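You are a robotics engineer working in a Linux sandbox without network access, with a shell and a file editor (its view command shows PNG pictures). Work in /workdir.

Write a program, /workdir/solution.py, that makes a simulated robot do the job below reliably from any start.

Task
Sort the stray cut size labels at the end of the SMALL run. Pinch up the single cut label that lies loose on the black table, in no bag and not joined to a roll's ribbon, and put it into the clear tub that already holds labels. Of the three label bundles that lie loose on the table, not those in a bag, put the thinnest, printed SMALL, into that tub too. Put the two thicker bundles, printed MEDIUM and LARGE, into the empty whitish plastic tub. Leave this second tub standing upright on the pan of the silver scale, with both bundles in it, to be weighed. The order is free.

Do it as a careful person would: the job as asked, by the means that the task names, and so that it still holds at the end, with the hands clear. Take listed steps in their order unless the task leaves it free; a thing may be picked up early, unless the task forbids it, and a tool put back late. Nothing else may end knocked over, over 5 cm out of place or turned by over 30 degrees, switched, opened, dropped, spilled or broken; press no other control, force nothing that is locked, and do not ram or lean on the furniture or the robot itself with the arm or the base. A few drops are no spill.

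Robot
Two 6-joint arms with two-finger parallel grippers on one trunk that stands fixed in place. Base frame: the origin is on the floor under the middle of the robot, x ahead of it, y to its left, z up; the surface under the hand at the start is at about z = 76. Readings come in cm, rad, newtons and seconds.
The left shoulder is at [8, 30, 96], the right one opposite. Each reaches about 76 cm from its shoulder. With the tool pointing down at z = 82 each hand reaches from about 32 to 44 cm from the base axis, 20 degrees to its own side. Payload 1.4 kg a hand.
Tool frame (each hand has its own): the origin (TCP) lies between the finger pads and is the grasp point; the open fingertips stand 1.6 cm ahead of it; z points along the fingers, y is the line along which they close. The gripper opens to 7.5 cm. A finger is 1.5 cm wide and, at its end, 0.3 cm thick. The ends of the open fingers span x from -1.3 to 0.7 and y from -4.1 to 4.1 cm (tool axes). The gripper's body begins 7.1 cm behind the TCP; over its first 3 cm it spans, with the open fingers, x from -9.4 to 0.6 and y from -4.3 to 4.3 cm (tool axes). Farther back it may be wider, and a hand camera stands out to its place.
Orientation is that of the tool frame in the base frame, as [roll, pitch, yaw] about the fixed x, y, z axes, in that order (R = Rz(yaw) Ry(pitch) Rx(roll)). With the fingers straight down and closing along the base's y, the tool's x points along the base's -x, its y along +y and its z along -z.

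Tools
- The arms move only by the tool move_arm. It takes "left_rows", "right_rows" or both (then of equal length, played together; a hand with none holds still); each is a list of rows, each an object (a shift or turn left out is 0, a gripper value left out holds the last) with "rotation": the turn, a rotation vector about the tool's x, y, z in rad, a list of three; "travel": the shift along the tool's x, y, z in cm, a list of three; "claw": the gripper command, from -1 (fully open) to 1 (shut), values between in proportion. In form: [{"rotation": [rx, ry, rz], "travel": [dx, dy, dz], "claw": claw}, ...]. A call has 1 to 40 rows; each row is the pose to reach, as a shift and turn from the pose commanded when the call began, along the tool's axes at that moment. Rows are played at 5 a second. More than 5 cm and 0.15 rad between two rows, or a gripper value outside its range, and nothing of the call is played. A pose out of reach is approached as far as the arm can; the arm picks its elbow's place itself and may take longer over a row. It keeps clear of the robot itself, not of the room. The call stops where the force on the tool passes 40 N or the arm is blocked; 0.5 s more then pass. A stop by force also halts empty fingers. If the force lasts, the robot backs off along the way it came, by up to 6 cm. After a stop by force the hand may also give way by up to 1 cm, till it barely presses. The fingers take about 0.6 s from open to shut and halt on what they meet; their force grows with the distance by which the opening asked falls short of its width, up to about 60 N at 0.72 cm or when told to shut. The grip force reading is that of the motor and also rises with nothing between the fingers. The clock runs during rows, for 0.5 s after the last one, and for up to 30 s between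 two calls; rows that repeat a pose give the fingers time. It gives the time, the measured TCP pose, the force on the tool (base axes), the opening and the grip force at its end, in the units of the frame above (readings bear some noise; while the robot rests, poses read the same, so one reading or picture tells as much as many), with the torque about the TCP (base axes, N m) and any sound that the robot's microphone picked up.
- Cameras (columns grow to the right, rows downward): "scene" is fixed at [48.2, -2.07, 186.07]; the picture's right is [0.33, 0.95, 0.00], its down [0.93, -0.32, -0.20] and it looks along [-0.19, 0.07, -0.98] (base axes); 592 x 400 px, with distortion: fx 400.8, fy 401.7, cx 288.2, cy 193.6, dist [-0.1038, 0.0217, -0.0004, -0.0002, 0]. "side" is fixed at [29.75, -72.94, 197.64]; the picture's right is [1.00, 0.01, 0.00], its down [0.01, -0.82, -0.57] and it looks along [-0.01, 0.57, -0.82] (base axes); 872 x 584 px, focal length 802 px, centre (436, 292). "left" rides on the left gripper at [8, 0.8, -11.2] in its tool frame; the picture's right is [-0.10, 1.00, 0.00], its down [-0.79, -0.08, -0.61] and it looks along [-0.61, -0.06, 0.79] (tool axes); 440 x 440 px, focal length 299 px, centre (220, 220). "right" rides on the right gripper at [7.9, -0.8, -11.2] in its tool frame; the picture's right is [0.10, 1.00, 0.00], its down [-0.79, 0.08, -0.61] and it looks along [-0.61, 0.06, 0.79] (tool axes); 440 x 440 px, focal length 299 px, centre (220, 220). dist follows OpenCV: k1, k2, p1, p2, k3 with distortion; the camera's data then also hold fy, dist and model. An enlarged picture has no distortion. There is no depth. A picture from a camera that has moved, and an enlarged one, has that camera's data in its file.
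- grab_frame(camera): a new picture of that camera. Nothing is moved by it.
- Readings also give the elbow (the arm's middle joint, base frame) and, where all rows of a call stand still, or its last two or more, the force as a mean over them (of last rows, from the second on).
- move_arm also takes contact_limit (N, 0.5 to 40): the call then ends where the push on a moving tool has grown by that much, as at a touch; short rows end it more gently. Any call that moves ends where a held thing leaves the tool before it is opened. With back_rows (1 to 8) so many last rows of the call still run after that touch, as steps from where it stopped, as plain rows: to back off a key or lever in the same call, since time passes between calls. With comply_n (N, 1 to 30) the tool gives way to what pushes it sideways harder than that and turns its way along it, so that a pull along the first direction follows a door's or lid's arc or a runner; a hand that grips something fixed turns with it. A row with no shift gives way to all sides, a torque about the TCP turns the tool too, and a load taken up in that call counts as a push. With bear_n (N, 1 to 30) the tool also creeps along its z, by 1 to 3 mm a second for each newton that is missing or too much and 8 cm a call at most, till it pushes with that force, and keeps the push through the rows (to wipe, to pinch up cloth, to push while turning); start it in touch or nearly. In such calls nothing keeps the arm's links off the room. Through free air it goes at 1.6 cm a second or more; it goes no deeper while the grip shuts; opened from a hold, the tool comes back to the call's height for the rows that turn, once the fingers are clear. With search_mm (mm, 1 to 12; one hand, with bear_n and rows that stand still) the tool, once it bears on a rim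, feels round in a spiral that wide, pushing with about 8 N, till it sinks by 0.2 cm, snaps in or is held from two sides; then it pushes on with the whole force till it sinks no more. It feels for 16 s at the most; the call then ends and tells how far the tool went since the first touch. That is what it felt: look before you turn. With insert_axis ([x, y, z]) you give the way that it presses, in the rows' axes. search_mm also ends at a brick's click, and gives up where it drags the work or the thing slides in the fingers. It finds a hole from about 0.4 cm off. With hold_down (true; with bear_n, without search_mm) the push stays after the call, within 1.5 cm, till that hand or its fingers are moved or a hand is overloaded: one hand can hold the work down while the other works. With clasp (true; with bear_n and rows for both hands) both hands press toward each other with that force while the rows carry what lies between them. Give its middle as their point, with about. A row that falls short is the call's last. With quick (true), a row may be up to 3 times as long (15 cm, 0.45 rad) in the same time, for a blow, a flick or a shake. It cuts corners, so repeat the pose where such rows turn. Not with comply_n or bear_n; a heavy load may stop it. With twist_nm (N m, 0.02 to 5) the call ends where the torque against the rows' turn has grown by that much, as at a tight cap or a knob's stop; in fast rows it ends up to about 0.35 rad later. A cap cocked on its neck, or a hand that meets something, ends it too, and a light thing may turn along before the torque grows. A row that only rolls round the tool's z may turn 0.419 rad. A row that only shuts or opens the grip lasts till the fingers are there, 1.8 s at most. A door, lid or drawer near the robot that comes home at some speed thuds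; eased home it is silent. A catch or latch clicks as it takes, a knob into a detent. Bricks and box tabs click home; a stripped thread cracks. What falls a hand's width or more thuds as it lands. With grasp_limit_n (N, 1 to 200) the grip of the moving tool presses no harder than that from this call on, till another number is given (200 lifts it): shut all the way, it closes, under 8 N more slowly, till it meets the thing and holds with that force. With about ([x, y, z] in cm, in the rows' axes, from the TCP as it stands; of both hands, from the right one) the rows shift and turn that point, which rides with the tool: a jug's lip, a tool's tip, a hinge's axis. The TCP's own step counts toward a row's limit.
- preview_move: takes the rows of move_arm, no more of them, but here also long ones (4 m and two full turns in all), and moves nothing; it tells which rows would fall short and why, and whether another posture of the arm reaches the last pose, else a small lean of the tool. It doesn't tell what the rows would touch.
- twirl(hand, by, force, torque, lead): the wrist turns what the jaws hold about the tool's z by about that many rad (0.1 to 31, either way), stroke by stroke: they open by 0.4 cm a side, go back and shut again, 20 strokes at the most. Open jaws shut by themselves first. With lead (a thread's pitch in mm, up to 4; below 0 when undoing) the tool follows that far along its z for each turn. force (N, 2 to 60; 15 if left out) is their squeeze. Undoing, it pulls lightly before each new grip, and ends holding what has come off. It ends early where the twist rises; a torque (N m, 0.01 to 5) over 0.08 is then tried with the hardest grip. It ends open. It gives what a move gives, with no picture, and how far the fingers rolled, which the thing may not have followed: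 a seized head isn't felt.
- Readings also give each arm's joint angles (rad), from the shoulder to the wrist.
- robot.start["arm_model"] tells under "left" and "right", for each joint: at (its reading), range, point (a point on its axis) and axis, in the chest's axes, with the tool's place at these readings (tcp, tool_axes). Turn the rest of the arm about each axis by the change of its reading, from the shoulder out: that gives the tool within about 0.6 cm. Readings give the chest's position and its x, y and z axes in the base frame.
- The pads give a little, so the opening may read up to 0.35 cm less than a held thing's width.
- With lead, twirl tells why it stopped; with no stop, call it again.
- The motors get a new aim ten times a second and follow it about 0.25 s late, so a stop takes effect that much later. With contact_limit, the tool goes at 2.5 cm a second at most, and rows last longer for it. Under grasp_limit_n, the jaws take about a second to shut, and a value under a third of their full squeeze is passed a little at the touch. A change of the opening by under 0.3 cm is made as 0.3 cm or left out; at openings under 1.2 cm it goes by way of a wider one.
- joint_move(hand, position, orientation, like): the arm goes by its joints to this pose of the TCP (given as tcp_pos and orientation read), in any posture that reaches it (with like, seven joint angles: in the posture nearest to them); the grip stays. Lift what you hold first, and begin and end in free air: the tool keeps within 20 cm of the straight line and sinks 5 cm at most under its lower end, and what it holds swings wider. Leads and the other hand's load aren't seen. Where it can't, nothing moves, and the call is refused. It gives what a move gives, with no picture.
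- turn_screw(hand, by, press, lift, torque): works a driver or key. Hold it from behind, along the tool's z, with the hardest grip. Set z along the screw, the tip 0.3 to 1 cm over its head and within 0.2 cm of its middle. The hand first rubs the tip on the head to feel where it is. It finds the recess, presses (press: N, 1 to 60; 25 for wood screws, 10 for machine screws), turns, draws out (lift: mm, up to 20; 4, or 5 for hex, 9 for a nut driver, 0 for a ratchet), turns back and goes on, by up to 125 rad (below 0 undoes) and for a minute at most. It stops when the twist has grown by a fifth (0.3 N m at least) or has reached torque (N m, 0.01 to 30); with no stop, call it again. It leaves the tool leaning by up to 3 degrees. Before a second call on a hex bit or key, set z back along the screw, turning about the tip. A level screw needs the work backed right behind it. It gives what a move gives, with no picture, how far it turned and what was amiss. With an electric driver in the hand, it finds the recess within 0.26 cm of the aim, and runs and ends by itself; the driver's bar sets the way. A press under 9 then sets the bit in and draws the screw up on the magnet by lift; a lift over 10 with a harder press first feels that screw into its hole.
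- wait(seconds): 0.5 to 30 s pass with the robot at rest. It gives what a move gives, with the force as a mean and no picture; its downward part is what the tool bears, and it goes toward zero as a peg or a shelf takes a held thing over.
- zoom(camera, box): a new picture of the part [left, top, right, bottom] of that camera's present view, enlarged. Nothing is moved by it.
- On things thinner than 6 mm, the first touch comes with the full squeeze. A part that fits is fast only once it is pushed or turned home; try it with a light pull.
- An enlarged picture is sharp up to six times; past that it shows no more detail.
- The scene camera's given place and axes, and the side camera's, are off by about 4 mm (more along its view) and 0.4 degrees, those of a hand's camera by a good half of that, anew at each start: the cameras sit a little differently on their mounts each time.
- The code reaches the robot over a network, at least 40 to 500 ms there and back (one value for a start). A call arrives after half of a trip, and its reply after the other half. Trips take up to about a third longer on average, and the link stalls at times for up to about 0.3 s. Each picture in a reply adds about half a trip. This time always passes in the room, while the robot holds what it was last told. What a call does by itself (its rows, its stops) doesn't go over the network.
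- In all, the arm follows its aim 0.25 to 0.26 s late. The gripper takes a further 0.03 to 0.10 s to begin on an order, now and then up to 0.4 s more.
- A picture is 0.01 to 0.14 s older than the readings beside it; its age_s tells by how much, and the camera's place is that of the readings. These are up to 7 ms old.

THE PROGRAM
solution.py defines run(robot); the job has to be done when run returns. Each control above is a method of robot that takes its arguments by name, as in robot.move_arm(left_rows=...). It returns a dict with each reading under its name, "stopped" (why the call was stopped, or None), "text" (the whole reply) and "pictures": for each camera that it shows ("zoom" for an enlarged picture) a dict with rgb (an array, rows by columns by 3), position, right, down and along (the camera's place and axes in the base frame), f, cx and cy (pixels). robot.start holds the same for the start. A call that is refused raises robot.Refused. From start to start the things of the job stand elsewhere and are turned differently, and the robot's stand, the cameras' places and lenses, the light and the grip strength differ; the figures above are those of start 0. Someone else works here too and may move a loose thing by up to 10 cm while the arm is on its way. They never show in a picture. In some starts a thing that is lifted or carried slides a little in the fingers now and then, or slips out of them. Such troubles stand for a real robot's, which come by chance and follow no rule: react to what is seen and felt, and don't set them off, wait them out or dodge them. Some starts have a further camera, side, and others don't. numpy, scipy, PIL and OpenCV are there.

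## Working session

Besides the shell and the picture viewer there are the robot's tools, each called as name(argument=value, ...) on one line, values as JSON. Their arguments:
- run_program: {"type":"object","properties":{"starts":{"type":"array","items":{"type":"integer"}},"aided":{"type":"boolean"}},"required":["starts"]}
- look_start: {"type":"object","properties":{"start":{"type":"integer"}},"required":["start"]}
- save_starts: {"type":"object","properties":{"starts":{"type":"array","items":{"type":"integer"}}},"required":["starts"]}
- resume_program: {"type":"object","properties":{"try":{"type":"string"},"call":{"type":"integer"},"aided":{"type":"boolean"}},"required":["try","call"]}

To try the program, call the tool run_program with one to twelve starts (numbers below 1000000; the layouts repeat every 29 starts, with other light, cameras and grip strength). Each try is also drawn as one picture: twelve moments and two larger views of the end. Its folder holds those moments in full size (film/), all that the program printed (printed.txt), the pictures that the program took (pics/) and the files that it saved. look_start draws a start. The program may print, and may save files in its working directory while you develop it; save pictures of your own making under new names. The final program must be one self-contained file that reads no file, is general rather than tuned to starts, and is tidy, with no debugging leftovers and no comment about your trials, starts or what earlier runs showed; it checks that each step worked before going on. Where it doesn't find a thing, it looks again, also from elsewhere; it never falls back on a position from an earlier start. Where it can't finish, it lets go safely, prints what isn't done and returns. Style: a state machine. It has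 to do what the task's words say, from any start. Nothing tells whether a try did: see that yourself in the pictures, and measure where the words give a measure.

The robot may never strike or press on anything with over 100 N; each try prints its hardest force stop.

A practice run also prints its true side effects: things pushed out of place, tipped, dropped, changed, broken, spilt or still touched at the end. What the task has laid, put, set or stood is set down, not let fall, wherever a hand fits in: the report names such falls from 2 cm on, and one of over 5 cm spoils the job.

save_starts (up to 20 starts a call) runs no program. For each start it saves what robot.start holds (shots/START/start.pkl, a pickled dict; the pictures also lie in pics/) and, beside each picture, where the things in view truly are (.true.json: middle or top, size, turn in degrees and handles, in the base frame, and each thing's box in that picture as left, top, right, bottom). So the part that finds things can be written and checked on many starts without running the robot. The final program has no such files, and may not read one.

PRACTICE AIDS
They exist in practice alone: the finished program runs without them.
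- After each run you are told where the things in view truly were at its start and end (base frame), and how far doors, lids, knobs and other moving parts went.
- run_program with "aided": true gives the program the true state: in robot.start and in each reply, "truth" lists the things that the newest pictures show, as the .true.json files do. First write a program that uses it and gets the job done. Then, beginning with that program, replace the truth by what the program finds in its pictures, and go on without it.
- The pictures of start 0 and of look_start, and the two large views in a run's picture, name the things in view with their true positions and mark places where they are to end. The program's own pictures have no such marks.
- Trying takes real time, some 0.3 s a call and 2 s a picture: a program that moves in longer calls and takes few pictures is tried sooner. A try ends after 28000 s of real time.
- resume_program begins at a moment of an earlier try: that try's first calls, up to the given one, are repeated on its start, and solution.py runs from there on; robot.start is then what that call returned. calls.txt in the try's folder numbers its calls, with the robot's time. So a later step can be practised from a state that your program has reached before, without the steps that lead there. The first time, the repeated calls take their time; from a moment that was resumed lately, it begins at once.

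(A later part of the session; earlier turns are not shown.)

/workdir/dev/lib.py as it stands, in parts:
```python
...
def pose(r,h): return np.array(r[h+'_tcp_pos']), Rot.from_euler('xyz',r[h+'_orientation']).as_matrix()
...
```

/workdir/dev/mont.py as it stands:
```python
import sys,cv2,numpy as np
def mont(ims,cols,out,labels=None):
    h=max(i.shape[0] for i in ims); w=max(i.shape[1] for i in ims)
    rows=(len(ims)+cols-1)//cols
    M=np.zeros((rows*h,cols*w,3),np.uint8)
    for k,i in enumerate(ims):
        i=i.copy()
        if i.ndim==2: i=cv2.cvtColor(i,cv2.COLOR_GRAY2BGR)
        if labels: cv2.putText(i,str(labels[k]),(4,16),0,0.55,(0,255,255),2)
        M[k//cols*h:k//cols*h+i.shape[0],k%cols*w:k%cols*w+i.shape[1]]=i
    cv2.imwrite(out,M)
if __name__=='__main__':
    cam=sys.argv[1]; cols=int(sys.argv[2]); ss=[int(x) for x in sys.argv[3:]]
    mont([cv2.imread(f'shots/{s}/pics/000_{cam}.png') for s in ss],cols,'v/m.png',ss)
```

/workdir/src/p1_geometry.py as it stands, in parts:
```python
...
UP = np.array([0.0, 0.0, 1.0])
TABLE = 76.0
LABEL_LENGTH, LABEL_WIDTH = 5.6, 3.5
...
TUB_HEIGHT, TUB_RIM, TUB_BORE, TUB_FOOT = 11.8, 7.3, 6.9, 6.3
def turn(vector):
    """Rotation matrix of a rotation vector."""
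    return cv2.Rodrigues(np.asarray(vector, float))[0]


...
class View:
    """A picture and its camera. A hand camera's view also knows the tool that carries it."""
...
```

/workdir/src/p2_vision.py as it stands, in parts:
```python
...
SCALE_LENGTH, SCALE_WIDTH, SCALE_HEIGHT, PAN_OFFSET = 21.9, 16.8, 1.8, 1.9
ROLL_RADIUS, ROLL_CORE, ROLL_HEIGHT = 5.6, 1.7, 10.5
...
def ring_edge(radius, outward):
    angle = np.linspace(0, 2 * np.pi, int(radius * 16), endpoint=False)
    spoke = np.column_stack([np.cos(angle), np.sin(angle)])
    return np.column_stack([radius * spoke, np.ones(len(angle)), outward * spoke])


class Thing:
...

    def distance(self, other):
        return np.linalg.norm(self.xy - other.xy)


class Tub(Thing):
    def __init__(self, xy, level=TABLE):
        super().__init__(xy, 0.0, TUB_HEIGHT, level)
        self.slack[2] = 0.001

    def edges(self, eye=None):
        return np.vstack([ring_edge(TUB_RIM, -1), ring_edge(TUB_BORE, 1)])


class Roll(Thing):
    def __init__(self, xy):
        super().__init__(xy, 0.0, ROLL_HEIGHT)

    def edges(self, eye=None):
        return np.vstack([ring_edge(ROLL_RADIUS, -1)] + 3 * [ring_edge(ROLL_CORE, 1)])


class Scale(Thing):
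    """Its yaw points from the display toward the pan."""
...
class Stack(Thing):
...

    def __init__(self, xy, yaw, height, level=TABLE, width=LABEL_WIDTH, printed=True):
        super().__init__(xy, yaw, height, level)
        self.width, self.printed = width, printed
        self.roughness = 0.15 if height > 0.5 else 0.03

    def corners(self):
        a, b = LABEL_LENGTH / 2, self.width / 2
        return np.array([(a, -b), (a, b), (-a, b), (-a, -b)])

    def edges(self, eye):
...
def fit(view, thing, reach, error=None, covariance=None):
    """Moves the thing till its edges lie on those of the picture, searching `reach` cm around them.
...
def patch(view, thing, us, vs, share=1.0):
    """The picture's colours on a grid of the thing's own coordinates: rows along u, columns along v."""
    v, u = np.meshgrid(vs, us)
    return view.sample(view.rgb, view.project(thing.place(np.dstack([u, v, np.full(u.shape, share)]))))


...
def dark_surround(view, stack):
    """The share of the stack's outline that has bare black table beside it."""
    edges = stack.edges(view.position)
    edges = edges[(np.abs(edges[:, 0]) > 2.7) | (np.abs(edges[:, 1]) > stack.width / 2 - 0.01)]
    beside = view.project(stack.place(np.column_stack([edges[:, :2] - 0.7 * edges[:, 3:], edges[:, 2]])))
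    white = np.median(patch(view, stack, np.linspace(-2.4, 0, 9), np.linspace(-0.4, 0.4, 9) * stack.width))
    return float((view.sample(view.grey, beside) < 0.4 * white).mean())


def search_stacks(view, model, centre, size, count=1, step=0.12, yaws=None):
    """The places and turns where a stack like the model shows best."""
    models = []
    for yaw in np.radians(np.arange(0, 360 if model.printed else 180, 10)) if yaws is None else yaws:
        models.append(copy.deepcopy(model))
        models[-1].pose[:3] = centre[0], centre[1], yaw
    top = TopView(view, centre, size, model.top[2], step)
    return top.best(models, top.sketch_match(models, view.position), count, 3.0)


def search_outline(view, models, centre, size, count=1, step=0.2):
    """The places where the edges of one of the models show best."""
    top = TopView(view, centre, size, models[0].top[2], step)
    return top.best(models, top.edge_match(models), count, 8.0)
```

run_program(starts=[6,7,8,9], aided=true)

```text
start 6: the program ran to its end; ended at 31 s after 25 calls; force stops 0; side effects: label held is still touched; picture: runs/009_start6/film.png
truly, at the start (base frame, cm): single cut label middle [32.5, -30.0, 76.0], its own corners [[31.4, -26.9, 76.0], [29.2, -29.6, 76.0], [33.6, -33.1, 76.1], [35.8, -30.3, 76.0]], 100% lying open; label tub middle [52.3, -29.2, 81.9], turned -90.0 degrees; bundle of 100 SMALL labels middle [31.7, 2.2, 76.8], turned -73.0 degrees; bundle of 150 MEDIUM labels middle [31.8, 11.3, 77.2], turned 5.0 degrees; spare tub middle [47.0, 12.0, 81.9], turned -90.0 degrees; bundle of 200 LARGE labels middle [35.1, 18.2, 77.6], turned -111.0 degrees; kitchen scale pan top [64.0, 16.8, 77.8], turned 0.0 degrees; fourth label of the ribbon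 middle [43.1, -35.7, 80.9], its own corners [[41.0, -33.7, 80.1], [40.5, -37.2, 80.1], [45.3, -37.8, 80.3], [45.8, -34.3, 80.3]], 99% lying open; label roll middle [43.1, -35.7, 78.7], turned -97.0 degrees; third label of the ribbon middle [45.2, -36.0, 77.8], its own corners [[45.8, -34.3, 80.3], [45.4, -37.8, 80.3], [43.2, -37.5, 76.0], [43.7, -34.1, 76.0]], 54% lying open; second label of the ribbon middle [40.6, -35.4, 76.0], its own corners [[43.6, -34.1, 76.0], [43.2, -37.5, 76.0], [37.6, -36.8, 76.0], [38.1, -33.4, 76.0]], 100% lying open; end label of the ribbon middle [35.0, -34.7, 76.0], its own corners [[38.0, -33.4, 76.0], [37.6, -36.8, 76.0], [32.0, -36.1, 76.0], [32.4, -32.7, 76.0]], 100% lying open; brand label middle [43.3, -21.4, 77.1], its own corners [[40.2, -20.6, 76.3], [41.4, -23.9, 76.1], [46.4, -22.2, 77.9], [45.2, -18.9, 78.2]], 100% lying open; brand label middle [41.6, -20.7, 76.7], its own corners [[44.5, -22.0, 77.1], [43.9, -18.7, 77.8], [38.6, -19.3, 76.1], [39.1, -22.8, 76.0]], 100% lying open; brand label middle [41.8, -20.4, 76.8], its own corners [[43.6, -23.2, 76.9], [45.0, -20.1, 77.8], [40.1, -17.5, 76.7], [38.6, -20.6, 76.1]], 100% lying open; size label middle [49.7, -30.1, 76.5], its own corners [[50.2, -26.9, 76.6], [47.0, -28.2, 76.5], [49.2, -33.4, 76.5], [52.4, -32.0, 76.5]], 100% lying open
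truly, at the end (base frame, cm): single cut label middle [32.7, -29.9, 82.2], its own corners [[30.5, -28.2, 82.1], [30.5, -28.3, 82.1], [34.6, -31.8, 81.4], [35.2, -30.5, 81.5]], 45% lying open; label tub middle [52.3, -29.2, 81.9], turned -90.0 degrees; bundle of 100 SMALL labels middle [31.7, 2.2, 76.8], turned -73.0 degrees; bundle of 150 MEDIUM labels middle [31.8, 11.3, 77.2], turned 5.0 degrees; spare tub middle [47.0, 12.0, 81.9], turned -90.0 degrees; bundle of 200 LARGE labels middle [35.1, 18.2, 77.6], turned -111.0 degrees; kitchen scale pan top [64.0, 16.8, 77.8], turned 0.0 degrees; end label of the ribbon middle [35.0, -34.7, 76.0], its own corners [[38.0, -33.4, 76.0], [37.6, -36.8, 76.0], [32.0, -36.1, 76.0], [32.4, -32.7, 76.0]], 100% lying open; second label of the ribbon middle [40.6, -35.4, 76.0], its own corners [[43.6, -34.1, 76.0], [43.2, -37.5, 76.0], [37.6, -36.8, 76.0], [38.1, -33.4, 76.0]], 100% lying open; fourth label of the ribbon middle [43.1, -35.7, 80.9], its own corners [[41.0, -33.7, 80.1], [40.5, -37.2, 80.1], [45.3, -37.8, 80.3], [45.8, -34.3, 80.3]], 99% lying open; label roll middle [43.1, -35.7, 78.7], turned -97.0 degrees; ribbon end of the tied rolls middle [32.5, -16.1, 83.7], its own corners [[37.2, -12.5, 82.7], [27.2, -14.4, 80.8], [26.7, -13.9, 84.2], [37.2, -12.5, 86.2]], 53% lying open; brand label middle [41.6, -20.7, 76.7], its own corners [[44.5, -22.0, 77.1], [43.9, -18.7, 77.8], [38.6, -19.3, 76.1], [39.1, -22.8, 76.0]], 100% lying open; brand label middle [41.8, -20.4, 76.8], its own corners [[43.6, -23.2, 76.9], [45.0, -20.1, 77.8], [40.1, -17.5, 76.7], [38.6, -20.6, 76.1]], 100% lying open; brand label middle [43.3, -21.4, 77.1], its own corners [[40.2, -20.6, 76.3], [41.4, -23.9, 76.1], [46.4, -22.2, 77.9], [45.2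, -18.9, 78.2]], 100% lying open; third label of the ribbon middle [45.2, -36.0, 77.8], its own corners [[45.8, -34.3, 80.3], [45.4, -37.8, 80.3], [43.2, -37.5, 76.0], [43.7, -34.1, 76.0]], 54% lying open
==  10 1 None 0.84 True [ 32.57 -29.9    5.63] [ 0.  -2.1 -0. ]
bear F 11.3 op 5.59 g 0.0 z 75.76 roll 0.004  ([32.5, -30.0, 76.0], 76.1, 1.0)
3.8 F 14.2 op 3.88 g 4.5 z 75.71 roll -0.003  ([32.6, -29.9, 76.0], 76.0, 1.0)
3.15 F -0.1 op 2.96 g 0.0 z 75.85 roll -0.008 stopped in row 2 (right hand): the held thing left ([32.6, -29.8, 76.7], 77.7, 1.0)
2.5 F 10.4 op 2.39 g 2.3 z 75.76 roll -0.003  ([33.0, -29.9, 76.8], 78.1, 1.0)
1.3 F 11.6 op 1.22 g 3.0 z 75.74 roll -0.003  ([33.0, -30.0, 76.9], 78.2, 0.81)
shut F 13.0 op 0.34 g 7.2 z 75.73 roll -0.002  ([32.9, -30.0, 76.8], 78.3, 0.56)
up F -2.0 op 0.15 g 55.7 z 81.31 roll -0.011  ([32.7, -29.9, 82.2], 83.8, 0.45)

start 7: the program ran to its end; ended at 27 s after 23 calls; force stops 0; side effects: label held is still touched; picture: runs/009_start7/film.png
truly, at the start (base frame, cm): single cut label middle [27.5, -25.0, 76.0], its own corners [[26.4, -21.9, 76.0], [24.2, -24.6, 76.0], [28.6, -28.1, 76.1], [30.8, -25.3, 76.0]], 100% lying open; label tub middle [47.3, -24.2, 81.9], turned -90.0 degrees; bundle of 100 SMALL labels middle [28.7, 9.0, 76.8], turned 122.0 degrees; bundle of 150 MEDIUM labels middle [28.6, 16.2, 77.2], turned -118.0 degrees; spare tub middle [42.0, 17.0, 81.9], turned -90.0 degrees; bundle of 200 LARGE labels middle [27.7, 27.0, 77.6], turned 172.0 degrees; kitchen scale pan top [59.0, 21.8, 77.8], turned 0.0 degrees; fourth label of the ribbon middle [38.1, -30.7, 80.9], its own corners [[36.0, -28.7, 80.1], [35.5, -32.2, 80.1], [40.3, -32.8, 80.3], [40.8, -29.3, 80.3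]], 99% lying open; label roll middle [38.1, -30.7, 78.7], turned -97.0 degrees; end label of the ribbon middle [30.0, -29.7, 76.0], its own corners [[33.0, -28.4, 76.0], [32.6, -31.8, 76.0], [27.0, -31.1, 76.0], [27.4, -27.7, 76.0]], 100% lying open; second label of the ribbon middle [35.6, -30.4, 76.0], its own corners [[38.6, -29.1, 76.0], [38.2, -32.5, 76.0], [32.6, -31.8, 76.0], [33.1, -28.4, 76.0]], 100% lying open; third label of the ribbon middle [40.2, -31.0, 77.8], its own corners [[40.8, -29.3, 80.3], [40.4, -32.8, 80.3], [38.2, -32.5, 76.0], [38.7, -29.1, 76.0]], 54% lying open; care label middle [33.1, -39.8, 76.7], its own corners [[30.1, -38.4, 76.6], [30.4, -41.8, 76.6], [36.0, -41.2, 76.4], [35.6, -37.7, 76.3]], 100% lying open; care label middle [36.2, -38.0, 76.2], its own corners [[39.5, -38.6, 76.0], [38.3, -35.4, 76.1], [33.0, -37.2, 76.1], [34.2, -40.5, 76.2]], 100% lying open; size label middle [33.0, -39.9, 76.3], its own corners [[29.8, -39.2, 76.7], [30.9, -42.5, 76.5], [36.3, -40.6, 76.3], [35.1, -37.3, 76.2]], 100% lying open; brand label middle [34.3, -39.7, 76.1], its own corners [[33.5, -42.9, 76.1], [36.8, -41.9, 76.0], [35.2, -36.5, 76.1], [31.9, -37.5, 76.1]], 100% lying open
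truly, at the end (base frame, cm): single cut label middle [27.7, -25.5, 86.6], its own corners [[27.4, -25.7, 89.6], [27.7, -25.7, 86.7], [26.7, -24.8, 83.8], [29.3, -26.8, 85.1]], 35% lying open; label tub middle [47.3, -24.2, 81.9], turned -90.0 degrees; bundle of 100 SMALL labels middle [28.7, 9.0, 76.8], turned 122.0 degrees; bundle of 150 MEDIUM labels middle [28.6, 16.2, 77.2], turned -118.0 degrees; spare tub middle [42.0, 17.0, 81.9], turned -90.0 degrees; bundle of 200 LARGE labels middle [27.7, 27.0, 77.6], turned 172.0 degrees; kitchen scale pan top [59.0, 21.8, 77.8], turned 0.0 degrees; end label of the ribbon middle [30.0, -29.7, 76.0], its own corners [[33.0, -28.4, 76.0], [32.6, -31.8, 76.0], [27.0, -31.1, 76.0], [27.5, -27.7, 76.0]], 100% lying open; ribbon end of the tied rolls middle [27.5, -11.1, 83.7], its own corners [[32.2, -7.5, 82.7], [22.2, -9.4, 80.8], [21.7, -8.9, 84.2], [32.2, -7.5, 86.2]], 53% lying open; second label of the ribbon middle [35.6, -30.4, 76.0], its own corners [[38.6, -29.1, 76.0], [38.2, -32.5, 76.0], [32.6, -31.8, 76.0], [33.1, -28.4, 76.0]], 100% lying open; fourth label of the ribbon middle [38.1, -30.7, 80.9], its own corners [[36.0, -28.7, 80.1], [35.5, -32.2, 80.1], [40.3, -32.8, 80.3], [40.8, -29.3, 80.3]], 99% lying open; label roll middle [38.1, -30.7, 78.7], turned -97.0 degrees; brand label middle [36.6, -15.7, 76.7], its own corners [[39.5, -17.0, 77.1], [38.9, -13.7, 77.8], [33.6, -14.3, 76.1], [34.1, -17.8, 76.0]], 100% lying open; brand label middle [36.8, -15.4, 76.8], its own corners [[38.6, -18.2, 76.9], [40.0, -15.1, 77.8], [35.1, -12.5, 76.7], [33.6, -15.6, 76.1]], 100% lying open; brand label middle [38.3, -16.4, 77.1], its own corners [[35.2, -15.6, 76.3], [36.4, -18.9, 76.1], [41.4, -17.2, 77.9], [40.2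, -13.9, 78.2]], 100% lying open; third label of the ribbon middle [40.2, -31.0, 77.8], its own corners [[40.8, -29.3, 80.3], [40.4, -32.8, 80.3], [38.2, -32.5, 76.0], [38.7, -29.1, 76.0]], 54% lying open
==  14 2 None 0.81 True [ 27.   -24.55   5.66] [-0.1 -0.3 -0. ]
bear F 16.3 op 5.61 g 0.5 z 75.21 roll 0.001  ([27.5, -25.0, 76.0], 76.1, 1.0)
3.8 F 15.7 op 3.91 g 6.1 z 75.22 roll 0.001  ([27.5, -25.0, 76.0], 76.1, 1.0)
3.15 F 0.6 op 3.32 g 0.1 z 75.38 roll -0.008 stopped in row 2 (right hand): the held thing left ([27.2, -25.1, 76.7], 78.0, 1.0)
2.5 F 15.0 op 2.36 g 0.6 z 75.28 roll -0.017  ([27.1, -25.2, 77.2], 79.0, 0.91)
1.3 F 17.0 op 1.3 g 0.1 z 75.25 roll -0.032  ([27.4, -25.9, 80.9], 84.0, 0.45)
shut F 16.3 op 0.0 g 53.1 z 75.23 roll -0.013  ([27.7, -25.5, 80.9], 83.9, 0.35)
up F -2.5 op 0.0 g 53.3 z 81.07 roll -0.01  ([27.7, -25.5, 86.6], 89.6, 0.35)

start 8: the program ran to its end; ended at 75 s after 24 calls; force stops 0; side effects: label held is still touched; picture: runs/009_start8/film.png
truly, at the start (base frame, cm): single cut label middle [32.5, -25.0, 76.0], its own corners [[31.4, -21.9, 76.0], [29.2, -24.6, 76.0], [33.6, -28.1, 76.1], [35.8, -25.3, 76.0]], 100% lying open; label tub middle [52.3, -24.2, 81.9], turned -90.0 degrees; bundle of 100 SMALL labels middle [34.1, 9.6, 76.8], turned -71.0 degrees; bundle of 150 MEDIUM labels middle [33.2, 21.3, 77.2], turned -23.0 degrees; spare tub middle [45.8, 17.9, 81.9], turned 87.0 degrees; bundle of 200 LARGE labels middle [34.5, 34.0, 77.6], turned -45.0 degrees; kitchen scale pan top [64.0, 21.8, 77.8], turned 0.0 degrees; fourth label of the ribbon middle [43.1, -30.7, 80.9], its own corners [[41.0, -28.7, 80.1], [40.5, -32.2, 80.1], [45.3, -32.8, 80.3], [45.8, -29.3, 80.3]], 99%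 lying open; label roll middle [43.1, -30.7, 78.7], turned -97.0 degrees; third label of the ribbon middle [45.2, -31.0, 77.8], its own corners [[45.8, -29.3, 80.3], [45.4, -32.8, 80.3], [43.2, -32.5, 76.0], [43.7, -29.1, 76.0]], 54% lying open; second label of the ribbon middle [40.6, -30.4, 76.0], its own corners [[43.6, -29.1, 76.0], [43.2, -32.5, 76.0], [37.6, -31.8, 76.0], [38.1, -28.4, 76.0]], 100% lying open; end label of the ribbon middle [35.0, -29.7, 76.0], its own corners [[38.0, -28.4, 76.0], [37.6, -31.8, 76.0], [32.0, -31.1, 76.0], [32.4, -27.7, 76.0]], 100% lying open; care label middle [41.2, -38.0, 76.2], its own corners [[44.5, -38.6, 76.0], [43.3, -35.4, 76.1], [38.0, -37.2, 76.1], [39.2, -40.5, 76.2]], 100% lying open; brand label middle [45.1, -36.6, 76.1], its own corners [[48.3, -37.3, 76.1], [47.2, -34.0, 76.1], [41.8, -35.8, 76.2], [43.0, -39.1, 76.2]], 100% lying open; care label middle [38.1, -39.8, 76.7], its own corners [[35.1, -38.4, 76.6], [35.4, -41.8, 76.6], [41.0, -41.2, 76.4], [40.6, -37.7, 76.3]], 100% lying open; brand label middle [44.2, -38.8, 76.7], its own corners [[43.4, -35.5, 76.3], [41.0, -38.0, 76.4], [44.9, -42.0, 76.8], [47.4, -39.5, 77.0]], 100% lying open
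truly, at the end (base frame, cm): single cut label middle [32.1, -24.8, 82.3], its own corners [[29.9, -22.9, 81.9], [29.5, -24.0, 81.9], [34.2, -26.5, 81.6], [34.6, -25.5, 81.7]], 61% lying open; label tub middle [52.3, -24.2, 81.9], turned -90.0 degrees; bundle of 100 SMALL labels middle [34.1, 9.6, 76.8], turned -71.0 degrees; bundle of 150 MEDIUM labels middle [33.2, 21.3, 77.2], turned -23.0 degrees; spare tub middle [45.8, 17.9, 81.9], turned 87.0 degrees; bundle of 200 LARGE labels middle [34.5, 34.0, 77.6], turned -45.0 degrees; kitchen scale pan top [64.0, 21.8, 77.8], turned 0.0 degrees; end label of the ribbon middle [35.0, -29.7, 76.0], its own corners [[38.0, -28.4, 76.0], [37.6, -31.8, 76.0], [32.0, -31.1, 76.0], [32.4, -27.7, 76.0]], 100% lying open; second label of the ribbon middle [40.6, -30.4, 76.0], its own corners [[43.6, -29.1, 76.0], [43.2, -32.5, 76.0], [37.6, -31.8, 76.0], [38.1, -28.4, 76.0]], 100% lying open; fourth label of the ribbon middle [43.1, -30.7, 80.9], its own corners [[41.0, -28.7, 80.1], [40.5, -32.2, 80.1], [45.3, -32.8, 80.3], [45.8, -29.3, 80.3]], 99% lying open; ribbon end of the tied rolls middle [32.5, -11.1, 83.7], its own corners [[37.2, -7.5, 82.7], [27.2, -9.4, 80.8], [26.7, -8.9, 84.2], [37.2, -7.5, 86.2]], 53% lying open; label roll middle [43.1, -30.7, 78.7], turned -97.0 degrees; brand label middle [41.6, -15.7, 76.7], its own corners [[44.6, -17.0, 77.2], [43.9, -13.6, 77.8], [38.6, -14.3, 76.1], [39.1, -17.8, 76.0]], 100% lying open; brand label middle [41.8, -15.4, 76.8], its own corners [[43.6, -18.2, 76.9], [45.0, -15.1, 77.8], [40.1, -12.5, 76.7], [38.7, -15.7, 76.1]], 100% lying open; brand label middle [43.3, -16.4, 77.1], its own corners [[40.2, -15.6, 76.3], [41.4, -18.9, 76.1], [46.4, -17.1, 77.9], [45.2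, -13.9, 78.2]], 100% lying open; third label of the ribbon middle [45.2, -31.0, 77.8], its own corners [[45.8, -29.3, 80.3], [45.4, -32.8, 80.3], [43.2, -32.5, 76.0], [43.7, -29.1, 76.0]], 54% lying open
==  10 1 6 0.85 True [ 32.74 -25.17   5.63] [ 0.  -2.1 -0. ]
bear F 11.2 op 5.59 g 0.8 z 75.84 roll 0.003  ([32.5, -25.0, 76.0], 76.1, 1.0)
3.8 F 13.4 op 4.72 g 4.1 z 75.81 roll -0.009  ([32.5, -25.0, 76.0], 76.1, 1.0)
3.15 F 11.8 op 4.7 g 3.2 z 75.81 roll -0.009  ([32.5, -25.0, 76.0], 76.1, 1.0)
2.5 F 12.4 op 4.4 g 4.9 z 75.81 roll -0.009  ([32.5, -25.0, 76.0], 76.1, 1.0)
1.3 F 12.1 op 4.05 g 3.6 z 75.81 roll -0.009  ([32.5, -25.0, 76.0], 76.1, 1.0)
shut F 14.3 op 0.14 g 56.1 z 75.82 roll -0.009  ([32.3, -25.1, 76.8], 78.0, 0.5)
up F -1.8 op 0.14 g 56.7 z 81.33 roll -0.014  ([32.1, -24.8, 82.3], 83.6, 0.61)

start 9: the program ran to its end; ended at 37 s after 23 calls; force stops 0; side effects: label held is still touched; picture: runs/009_start9/film.png
truly, at the start (base frame, cm): single cut label middle [27.5, -25.0, 76.0], its own corners [[26.4, -21.9, 76.0], [24.2, -24.6, 76.0], [28.6, -28.1, 76.1], [30.8, -25.3, 76.0]], 100% lying open; label tub middle [47.3, -24.2, 81.9], turned -90.0 degrees; bundle of 100 SMALL labels middle [29.5, 7.0, 76.8], turned 8.0 degrees; bundle of 150 MEDIUM labels middle [29.7, 18.0, 77.2], turned -171.0 degrees; spare tub middle [41.0, 15.6, 81.9], turned -85.0 degrees; bundle of 200 LARGE labels middle [28.2, 31.2, 77.6], turned 176.0 degrees; kitchen scale pan top [59.0, 21.8, 77.8], turned 0.0 degrees; fourth label of the ribbon middle [38.1, -30.7, 80.9], its own corners [[36.0, -28.7, 80.1], [35.5, -32.2, 80.1], [40.3, -32.8, 80.3], [40.8, -29.3, 80.3]], 99% lying open; label roll middle [38.1, -30.7, 78.7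], turned -97.0 degrees; end label of the ribbon middle [30.0, -29.7, 76.0], its own corners [[33.0, -28.4, 76.0], [32.6, -31.8, 76.0], [27.0, -31.1, 76.0], [27.4, -27.7, 76.0]], 100% lying open; second label of the ribbon middle [35.6, -30.4, 76.0], its own corners [[38.6, -29.1, 76.0], [38.2, -32.5, 76.0], [32.6, -31.8, 76.0], [33.1, -28.4, 76.0]], 100% lying open; third label of the ribbon middle [40.2, -31.0, 77.8], its own corners [[40.8, -29.3, 80.3], [40.4, -32.8, 80.3], [38.2, -32.5, 76.0], [38.7, -29.1, 76.0]], 54% lying open; care label middle [33.1, -39.8, 76.7], its own corners [[30.1, -38.4, 76.6], [30.4, -41.8, 76.6], [36.0, -41.2, 76.4], [35.6, -37.7, 76.3]], 100% lying open; care label middle [36.2, -38.0, 76.2], its own corners [[39.5, -38.6, 76.0], [38.3, -35.4, 76.1], [33.0, -37.2, 76.1], [34.2, -40.5, 76.2]], 100% lying open; size label middle [33.0, -39.9, 76.3], its own corners [[29.8, -39.2, 76.7], [30.9, -42.5, 76.5], [36.3, -40.6, 76.3], [35.1, -37.3, 76.2]], 100% lying open; brand label middle [34.3, -39.7, 76.1], its own corners [[33.5, -42.9, 76.1], [36.8, -41.9, 76.0], [35.2, -36.5, 76.1], [31.9, -37.5, 76.1]], 100% lying open
truly, at the end (base frame, cm): single cut label middle [27.3, -25.3, 83.4], its own corners [[25.1, -23.6, 82.9], [25.1, -23.6, 82.9], [29.2, -27.4, 82.6], [29.9, -26.2, 83.0]], 45% lying open; label tub middle [47.3, -24.2, 81.9], turned -90.0 degrees; bundle of 100 SMALL labels middle [29.5, 7.0, 76.8], turned 8.0 degrees; bundle of 150 MEDIUM labels middle [29.7, 18.0, 77.2], turned -171.0 degrees; spare tub middle [41.0, 15.6, 81.9], turned -85.0 degrees; bundle of 200 LARGE labels middle [28.2, 31.2, 77.6], turned 176.0 degrees; kitchen scale pan top [59.0, 21.8, 77.8], turned 0.0 degrees; end label of the ribbon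 middle [30.0, -29.7, 76.0], its own corners [[33.0, -28.4, 76.0], [32.6, -31.8, 76.0], [27.0, -31.1, 76.0], [27.4, -27.7, 76.0]], 100% lying open; ribbon end of the tied rolls middle [27.5, -11.1, 83.7], its own corners [[32.2, -7.5, 82.7], [22.2, -9.4, 80.8], [21.7, -8.9, 84.2], [32.2, -7.5, 86.2]], 53% lying open; second label of the ribbon middle [35.6, -30.4, 76.0], its own corners [[38.6, -29.1, 76.0], [38.2, -32.5, 76.0], [32.6, -31.8, 76.0], [33.1, -28.4, 76.0]], 100% lying open; fourth label of the ribbon middle [38.1, -30.7, 80.9], its own corners [[36.0, -28.7, 80.1], [35.5, -32.2, 80.1], [40.3, -32.8, 80.3], [40.8, -29.3, 80.3]], 99% lying open; label roll middle [38.1, -30.7, 78.7], turned -97.0 degrees; brand label middle [36.6, -15.7, 76.7], its own corners [[39.5, -17.0, 77.1], [38.9, -13.7, 77.8], [33.6, -14.3, 76.1], [34.1, -17.8, 76.0]], 100% lying open; brand label middle [36.8, -15.4, 76.8], its own corners [[38.6, -18.2, 76.9], [40.0, -15.1, 77.8], [35.1, -12.5, 76.7], [33.6, -15.6, 76.1]], 100% lying open; brand label middle [38.3, -16.4, 77.1], its own corners [[35.2, -15.6, 76.3], [36.4, -18.9, 76.1], [41.4, -17.2, 77.9], [40.2, -13.9, 78.2]], 100% lying open; third label of the ribbon middle [40.2, -31.0, 77.8], its own corners [[40.8, -29.3, 80.3], [40.4, -32.8, 80.3], [38.2, -32.5, 76.0], [38.7, -29.1, 76.0]], 54% lying open
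==  7 2 None 0.86 True [ 26.88 -24.65   5.59] [-2.9 -1.6  0. ]
bear F 9.1 op 5.61 g 0.6 z 75.43 roll 0.003  ([27.5, -25.0, 76.0], 76.1, 1.0)
3.8 F 11.1 op 3.88 g 2.5 z 75.41 roll -0.004  ([27.4, -25.1, 76.0], 76.1, 1.0)
3.15 F 0.4 op 3.26 g 0.0 z 75.46 roll -0.011 stopped in row 1 (right hand): the held thing left ([27.3, -25.2, 76.8], 77.5, 1.0)
2.5 F 9.1 op 2.55 g 0.3 z 75.4 roll -0.0  ([27.4, -25.3, 77.1], 78.0, 1.0)
1.3 F 10.0 op 1.36 g 0.9 z 75.38 roll -0.002  ([27.5, -25.4, 77.2], 78.2, 0.76)
shut F 10.9 op 0.14 g 58.0 z 75.4 roll -0.005  ([27.6, -25.3, 77.1], 78.4, 0.4)
up F -1.9 op 0.14 g 58.0 z 81.7 roll -0.013  ([27.3, -25.3, 83.4], 84.7, 0.45)
```

```bash
cd /workdir && python3 -c "
import sys,glob; sys.path.insert(0,'dev')
from mont import mont; import cv2
ims=[];lb=[]
for s in (6,7,9):
    f=sorted(glob.glob(f'runs/009_start{s}/pics/*right.png'))[-6:]
    for x in f:
        ims.append(cv2.resize(cv2.imread(x)[120:300,130:310],(220,220),interpolation=cv2.INTER_CUBIC)); lb.append(f'{s} '+x[-13:-10])
mont(ims,6,'v/m.png',lb)"
```

```text
(no output)
```

View /workdir/v/m.png

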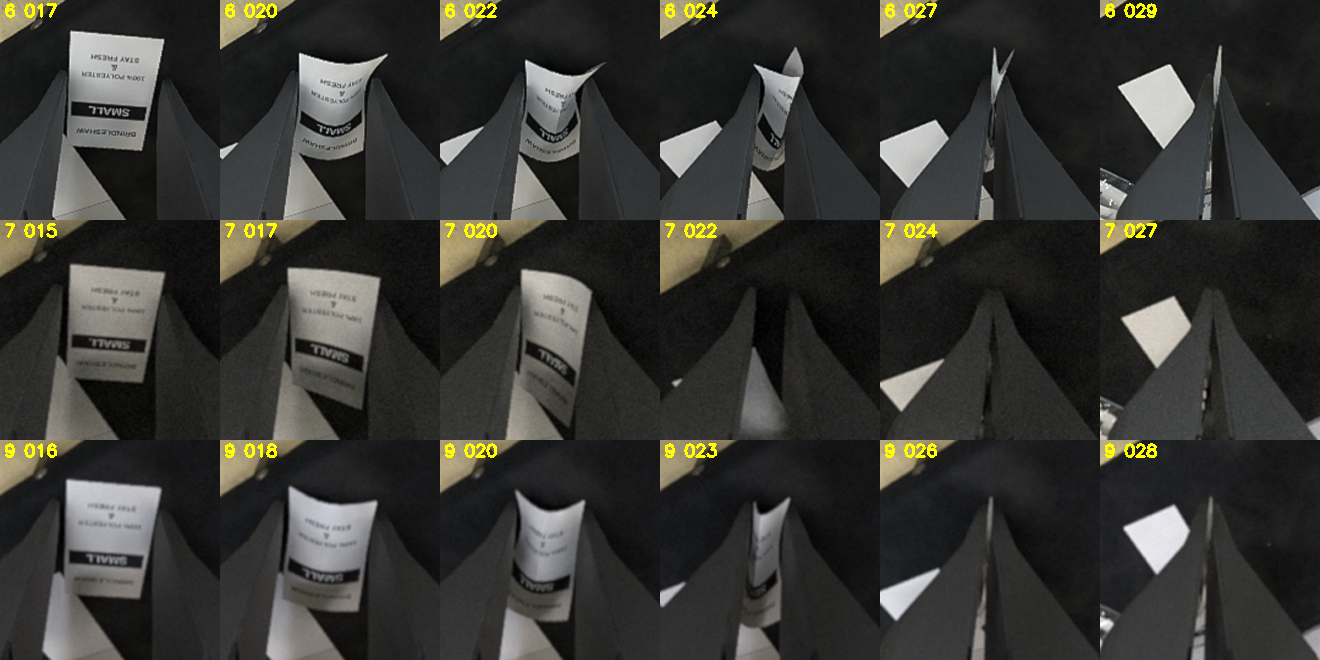

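```bash
cd /workdir && cat dev/t_zoom.py | head -40; python3 - <<'EOF'
import pickle
d=pickle.load(open('runs/005_start0/out.pkl','rb'))
print(type(d), d.keys() if isinstance(d,dict) else len(d))
for k,v in d.items():
    print(k,type(v), list(v.keys())[:8] if isinstance(v,dict) else '')
EOF
cat shots/0/pics/000_scene.true.json | head -c 600
```

```text
import sys,json,time; sys.path.insert(0,'/workdir/dev'); sys.path.insert(0,'/workdir/src')
from p2_vision import *
from lib import pose,pickle
for s in (0,2,19,23):
    S,T,out=pickle.load(open(f'runs/005_start{s}/out.pkl','rb'))
    for n,c,r in out:
        k=n.lstrip('z')
        if k not in ('single','SMALL','MEDIUM','LARGE'): continue
        t=T[k]; th=0.03 if k=='single' else t['size'][2]; yaw=-38.6 if k=='single' else t['yaw']+90
        if r is None:
            v=View(c); st=search_stacks(v,Stack((0,0),0,1.5),t['centre'][:2],12)[0]; st.slack[3]=1.5; fit(v,st,0.6); e=np.zeros(4)
        else:
            if s in (2,19): continue
            h=r['hand']; v=View(c,pose(r,h),r[h+'_opening']); st=search_stacks(v,Stack((0,0),0,th),t['centre'][:2],14)[0]; st.slack[3]=1.0
            e=fit(v,st,0.6,np.zeros(4),np.array([.06,.06,.06,.6]))
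        w=read_word(v,st)
        print(s,'%-8s'%n,'m%.2f s%.2f'%(st.match,st.support),'dxy',np.round(st.xy-t['centre'][:2],1),'dyaw %.1f'%((np.degrees(st.yaw)-yaw+180)%360-180),'h %.2f'%st.height,' '.join('%.2f'%x for x in w.values()),'red %.2f dark %.2f'%(band_redness(v,st),dark_surround(v,st)),np.round(np.degrees(e[:3]),1) if r else '',round(e[3],2) if r else '')
<class 'tuple'> 3
{"time_s": 0.0, "things": [{"name": "single cut label", "centre": [27.5, -25.0, 76.0], "corners": [[30.8, -25.3, 76.0], [26.4, -21.9, 76.0], [24.2, -24.6, 76.0], [28.6, -28.1, 76.1]], "top_z": 76.1, "own_corners": [[26.4, -21.9, 76.0], [24.2, -24.6, 76.0], [28.6, -28.1, 76.1], [30.8, -25.3, 76.0]], "lies_open": 1.0, "box": [175, 220, 194, 243]}, {"name": "label tub", "centre": [47.3, -24.2, 81.9], "size": [14.2, 14.0, 11.8], "yaw": -90.0, "tilt": 0, "foot_top_z": [76.0, 87.8], "box": [169, 272, 233, 334]}, {"name": "bundle of 100 SMALL labels", "centre": [28.1, 8.4, 76.8], "size": [3.5, 5.6, 1Traceback (most recent call last):
  File "<stdin>", line 4, in <module>
AttributeError: 'tuple' object has no attribute 'items'
```

```bash
cd /workdir && cat dev/t_scene.py; cat runs/005_start0/solution.py | head -50
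```

```text
import sys,json,time; sys.path.insert(0,'/workdir/dev'); sys.path.insert(0,'/workdir/src')
from p2_vision import *
import pickle
for s in map(int,sys.argv[1:]):
    d=pickle.load(open(f'shots/{s}/start.pkl','rb')); T=json.load(open(f'shots/{s}/pics/000_scene.true.json'))['things']
    C={k:np.array(t.get('centre',t.get('top')))[:2] for k in ['single','label tub','SMALL','MEDIUM','LARGE','spare','scale'] for t in T if k in t['name']}
    v=View(d['pictures']['scene']); t0=time.time()
    def nm(xy):
        k=min(C,key=lambda k:np.linalg.norm(C[k]-xy)); e=np.linalg.norm(C[k]-xy)
        return f'{k[:3]}{e:.1f}' if e<2.6 else '(%d,%d)'%tuple(xy)
    tubs=search_outline(v,[Tub((0,0))],(47,0),(70,110),4)
    roll=search_outline(v,[Roll((0,0))],(47,0),(70,110),2)
    sc=search_outline(v,[Scale((0,0),y) for y in np.radians(np.arange(0,180,3))],(52,0),(70,110),3,0.35)
    for x in sc: fit(v,x,1.0)
    t1=time.time()
    st=search_stacks(v,Stack((0,0),0,1.5),(40,0),(50,104),8,0.25)
    print(s,'T',*[f'{nm(t.xy)}:{t.match:.2f}' for t in tubs],'R',*[f'{nm(t.xy)}:{t.match:.2f}' for t in roll],'S',*[f'{nm(t.xy)}:{t.match:.2f}/{t.support:.2f}' for t in sc],'\n    ',*[f'{nm(t.xy)}:{t.match:.2f}' for t in st],'%.1f %.1f'%(t1-t0,time.time()-t1))
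import sys; sys.path.insert(0,'/workdir/dev')
from lib import *
def run(robot):
    r=robot.start; out=[]; T={k:tr(r,k) for k in ['single','label tub','SMALL','MEDIUM','LARGE','spare','scale']}
    C={k:np.array(t.get('centre',t.get('top'))) for k,t in T.items()}
    park={'left':([20,54,99],down(60,10)),'right':([20,-54,99],down(-60,10))}
    r=robot.move_arm(**{h+'_rows':rows_to(r,h,pose(r,h)[0]+[0,0,8],down(0,10),n=4) for h in park})
    r=robot.move_arm(**{h+'_rows':rows_to(r,h,*park[h],n=10) for h in park})
    out.append(('scene',robot.grab_frame(camera='scene')['pictures']['scene'],None))
    for k,t in (('single',5),('label tub',4),('SMALL',5),('MEDIUM',5),('LARGE',5),('scale',3)):
        out.append(('z'+k,zoomat(robot,C[k],t),None))
    def view(h,name,p,R):
        nonlocal r
        r=go(robot,r,h,np.array(p),R,fix=0)
        if r['stopped'] or 'reach' in r['text']: print(name,brief(r,h))
        out.append((name,robot.grab_frame(camera=h)['pictures'][h],{k:v for k,v in r.items() if k not in('pictures','truth','text')}|{'hand':h}))
    c=C['single']
    view('right','single',c+[0,0,18],down(51,0))
    view('right','single',c+[0,0,11],down(51,0))
    view('right','single',c+[0,0,5],down(51,0))
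    view('right','single',c+[0,0,18],down(20,0))
    c=C['label tub']
    view('right','label tub',c+[-9,-1,19],down(8,12))
    view('right','label tub',c+[-4,0,14],down(8,25))
    view('right','label tub',c+[0,0,11],down(8,25))
    view('right','SMALL',[34,-10,98],down(30,10))
    view('right','SMALL',C['SMALL']+[-3,-3,18],down(50,10))
    r=go(robot,r,'right',np.array([36,-30,98]),down(0,10),fix=0)
    for k,y in (('SMALL',-40),('MEDIUM',-10),('LARGE',20)):
        view('left',k,C[k]+[-3,0,20],down(y,10))
        view('left',k,C[k]+[-2,0,14],down(y,10))
    c=C['spare']
    view('left','spare',c+[-9,1,19],down(-10,12))
    view('left','spare',c+[-4,0,14],down(-10,25))
    view('left','spare',c+[0,0,11],down(-10,25))
    pickle.dump((robot.start,T,out),open('out.pkl','wb'))
```

```bash
cd /workdir && cat > dev/t_id.py <<'EOF'
import sys,json; sys.path.insert(0,'/workdir/dev'); sys.path.insert(0,'/workdir/src')
from p2_vision import *
import pickle
from mont import mont
ims=[];lb=[]
for s in (0,2,19,23):
    S,T,out=pickle.load(open(f'runs/005_start{s}/out.pkl','rb'))
    for n,c,r in out:
        if n in('zlabel tub','zscale') or (n=='spare' and len(ims)%5==2) or (n=='label tub' and len(ims)%5==2):
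            pass
    pick=[o for o in out if o[0] in('zlabel tub','zscale')]+[[o for o in out if o[0]=='label tub'][1],[o for o in out if o[0]=='spare'][1]]
    for n,c,r in pick:
        im=c['rgb'][:,:,::-1]; k=230/im.shape[0]; ims.append(cv2.resize(im,None,fx=k,fy=k,interpolation=cv2.INTER_AREA)[:,:340]); lb.append(f'{s} {n}')
mont(ims,4,'v/m.png',lb)
EOF
python3 dev/t_id.py
```

```text
(no output)
```

View /workdir/v/m.png

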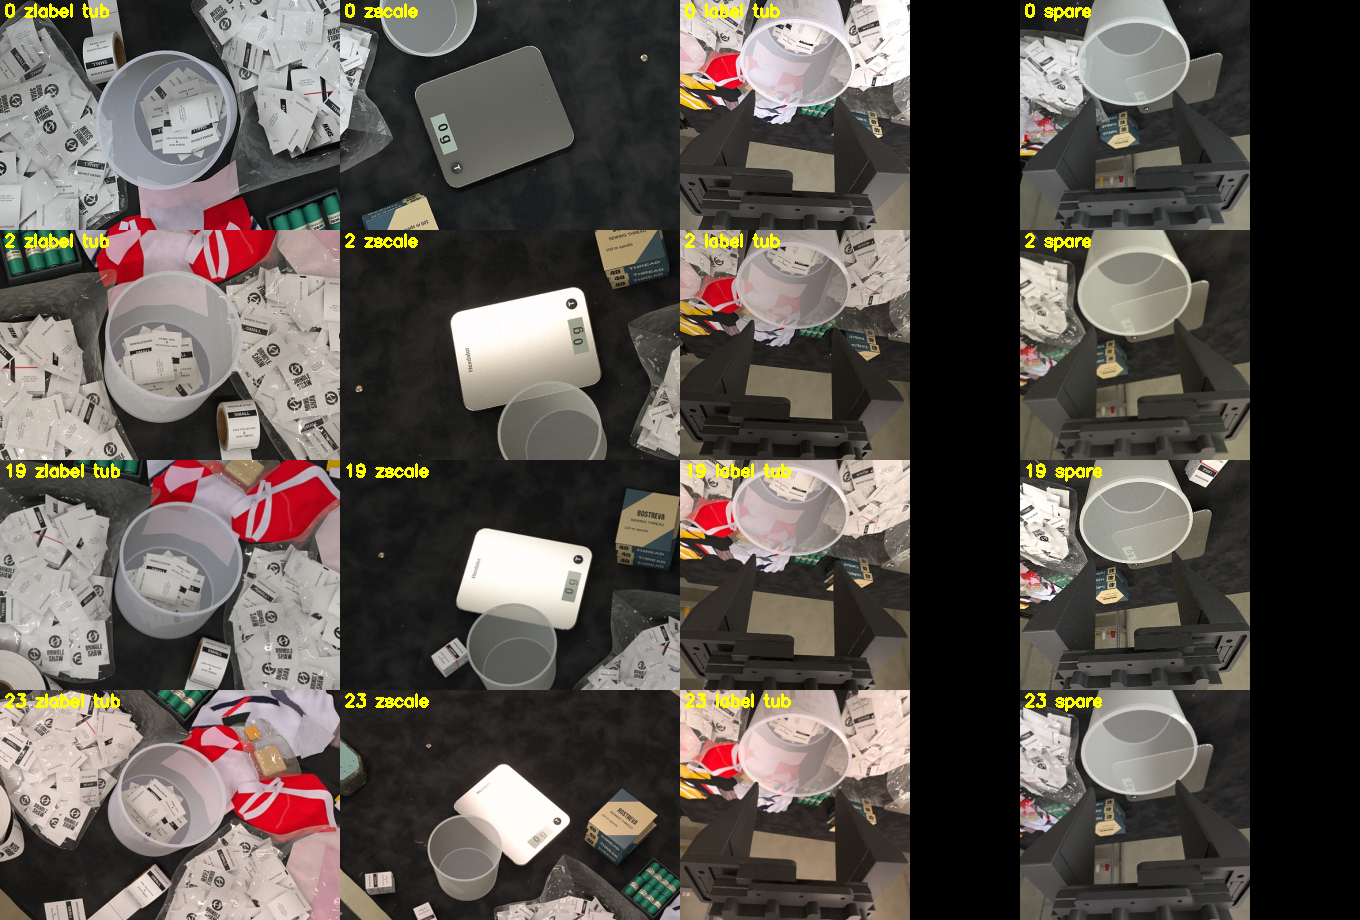

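```bash
cd /workdir && python3 - <<'EOF'
import re
p='src/p2_vision.py'; s=open(p).read()
s=s.replace('''    def distance(self, other):
        return np.linalg.norm(self.xy - other.xy)
''','''    def distance(self, other):
        return np.linalg.norm(self.xy - other.xy)

    def clearance(self, points):
        """How far each point is outside the thing, taken as a cylinder."""
        return np.maximum(np.linalg.norm(points[:, :2] - self.xy, axis=1) - self.radius, points[:, 2] - self.top[2])

    def box_clearance(self, points, length, width):
        local = np.abs((points - self.top) @ turn(self.yaw * UP))
        return np.max([local[:, 0] - length / 2, local[:, 1] - width / 2, points[:, 2] - self.top[2]], axis=0)
''')
s=s.replace('''class Tub(Thing):
    def __init__(self, xy, level=TABLE):
        super().__init__(xy, 0.0, TUB_HEIGHT, level)
        self.slack[2] = 0.001

    def edges(self, eye=None):
        return np.vstack([ring_edge(TUB_RIM, -1), ring_edge(TUB_BORE, 1)])
''','''class Tub(Thing):
    radius = TUB_RIM

    def __init__(self, xy, level=TABLE):
        super().__init__(xy, 0.0, TUB_HEIGHT, level)
        self.slack[2] = 0.001

    def edges(self, eye=None):
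        return np.vstack([ring_edge(TUB_RIM, -1), ring_edge(TUB_BORE, 1)])

    def wall_clearance(self, points):
        """How far each point is from the wall, inside or outside."""
        share = (points[:, 2] - self.level) / TUB_HEIGHT
        wall = TUB_FOOT + np.minimum(share, 1) * (TUB_BORE + 0.2 - TUB_FOOT)
        across = np.linalg.norm(points[:, :2] - self.xy, axis=1) - wall
        return np.hypot(across, np.maximum(share - 1, 0) * TUB_HEIGHT) - 0.2
''')
s=s.replace('''class Roll(Thing):
''','''class Roll(Thing):
    radius = ROLL_RADIUS + 1.0

''')
s=s.replace('''    def edges(self, eye=None):
        a, b = SCALE_LENGTH''','''    def clearance(self, points):
        return self.box_clearance(points, SCALE_LENGTH, SCALE_WIDTH)

    def edges(self, eye=None):
        a, b = SCALE_LENGTH''')
s=s.replace('''    def __init__(self, xy, yaw, height, level=TABLE, width=LABEL_WIDTH, printed=True):
        super().__init__(xy, yaw, height, level)
        self.width, self.printed = width, printed
        self.roughness = 0.15 if height > 0.5 else 0.03

    def corners(self):
        a, b = LABEL_LENGTH / 2, self.width / 2
        return np.array([(a, -b), (a, b), (-a, b), (-a, -b)])
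''','''    def __init__(self, xy, yaw, height, level=TABLE, length=LABEL_LENGTH, width=LABEL_WIDTH, printed=True):
        super().__init__(xy, yaw, height, level)
        self.length, self.width, self.printed = length, width, printed
        self.roughness = 0.15 if height > 0.5 else 0.03

    def corners(self):
        a, b = self.length / 2, self.width / 2
        return np.array([(a, -b), (a, b), (-a, b), (-a, -b)])

    def clearance(self, points):
        return self.box_clearance(points, self.length, self.width)
''')
s=s.replace("(np.abs(edges[:, 0]) > 2.7)","(np.abs(edges[:, 0]) > stack.length / 2 - 0.01)")
s=s.replace('''def search_stacks(''','''def clutter(view, tub):
    """How much fine pattern shows on the tub's floor."""
    grid = np.arange(-3.5, 3.5, 0.1)
    floor = patch(view, tub, grid, grid, 0.04).mean(axis=2)
    return float(np.abs(cv2.GaussianBlur(floor, (0, 0), 1) - cv2.GaussianBlur(floor, (0, 0), 4)).mean())


def face_display(view, scale):
    """Turns the scale's yaw so that the end with the dark digits and button lies behind."""
    darkness = []
    for end in (-1, 1):
        strip = patch(view, scale, end * np.arange(7.2, 9.9, 0.1), np.arange(-6.8, 6.8, 0.1)).mean(axis=2)
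        strip = cv2.GaussianBlur(strip, (0, 0), 1.5)
        darkness.append(np.maximum(0.8 - strip / (np.median(strip) + 1), 0).mean())
    if darkness[1] > darkness[0]:
        scale.pose[2] += np.pi
    return darkness


def search_stacks(''')
open(p,'w').write(s)
EOF
cat > dev/t_id.py <<'EOF'
import sys,json; sys.path.insert(0,'/workdir/dev'); sys.path.insert(0,'/workdir/src')
from p2_vision import *
import pickle
for s in (0,2,19,23):
    S,T,out=pickle.load(open(f'runs/005_start{s}/out.pkl','rb'))
    D={n:View(c) for n,c,r in out if r is None}
    o=[]
    for v,k in ((D['zlabel tub'],'label tub'),(D['scene'],'label tub'),(D['scene'],'spare'),(D['zscale'],'spare')):
        t=search_outline(v,[Tub((0,0))],T[k]['centre'][:2],20)[0]; fit(v,t,0.6); o.append('%s %.2f %.1f'%(k,t.support,clutter(v,t)))
    v=D['zscale']; sc=search_outline(v,[Scale((0,0),y) for y in np.radians(np.arange(0,180,3))],T['scale']['top'][:2],40,1,0.35)[0]; fit(v,sc,1.0)
    print(s,o,np.round(face_display(v,sc),3),(sc.pan-T['scale']['top']).round(1))
bad=[]
for s in range(40):
    d=pickle.load(open(f'shots/{s}/start.pkl','rb')); T=json.load(open(f'shots/{s}/pics/000_scene.true.json'))['things']
    t=[t for t in T if 'scale' in t['name']]
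    if not t: continue
    v=View(d['pictures']['scene']); sc=search_outline(v,[Scale((0,0),y) for y in np.radians(np.arange(0,180,3))],t[0]['top'][:2],40,1,0.35)[0]; fit(v,sc,1.0)
    dk=face_display(v,sc); bad.append('%d:%.3f/%.3f %.1f'%(s,max(dk),min(dk),np.linalg.norm(sc.pan-t[0]['top'])))
print(*bad,sep='  ')
EOF
python3 dev/t_id.py
```

```text
0 ['label tub 0.96 10.9', 'label tub 0.86 8.6', 'spare 1.00 0.3', 'spare 0.91 3.4'] [0.006 0.   ] [-0.2 -0.2 -0. ]
2 ['label tub 0.96 10.5', 'label tub 0.95 8.6', 'spare 0.96 1.3', 'spare 1.00 3.8'] [0.02  0.026] [-0.3 -3.4 -0. ]
19 ['label tub 0.98 9.6', 'label tub 1.00 6.6', 'spare 0.82 2.3', 'spare 0.75 3.4'] [0.037 0.   ] [ 0.3 -0.1 -0. ]
23 ['label tub 0.99 10.7', 'label tub 0.94 6.3', 'spare 0.83 3.4', 'spare 0.79 4.1'] [0.023 0.001] [-0.4  1.1  0. ]
0:0.003/0.000 0.2  1:0.016/0.011 4.3  2:0.014/0.010 0.5  3:0.077/0.006 4.0  4:0.007/0.000 0.4  5:0.013/0.000 0.7  6:0.016/0.000 0.5  7:0.020/0.017 4.2  8:0.010/0.001 0.9  9:0.015/0.011 0.5  10:0.008/0.000 0.7  11:0.035/0.000 0.9  12:0.011/0.006 2.9  13:0.086/0.009 3.8  14:0.160/0.020 3.7  15:0.004/0.000 0.7  16:0.019/0.001 0.6  17:0.007/0.000 0.5  18:0.005/0.000 1.3  19:0.019/0.000 0.4  20:0.034/0.000 0.6  21:0.012/0.000 0.6  22:0.022/0.000 1.1  23:0.008/0.000 1.1  24:0.003/0.000 0.9  25:0.009/0.000 1.1  26:0.007/0.000 1.2  27:0.010/0.006 4.0  28:0.029/0.005 0.3  29:0.007/0.000 0.5  30:0.010/0.004 0.8  31:0.019/0.012 0.7  32:0.024/0.023 0.9  33:0.002/0.000 1.2  34:0.011/0.000 0.4  35:0.011/0.000 0.7  36:0.068/0.013 4.1  37:0.036/0.000 0.6  38:0.011/0.001 0.9  39:0.222/0.010 3.7
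```

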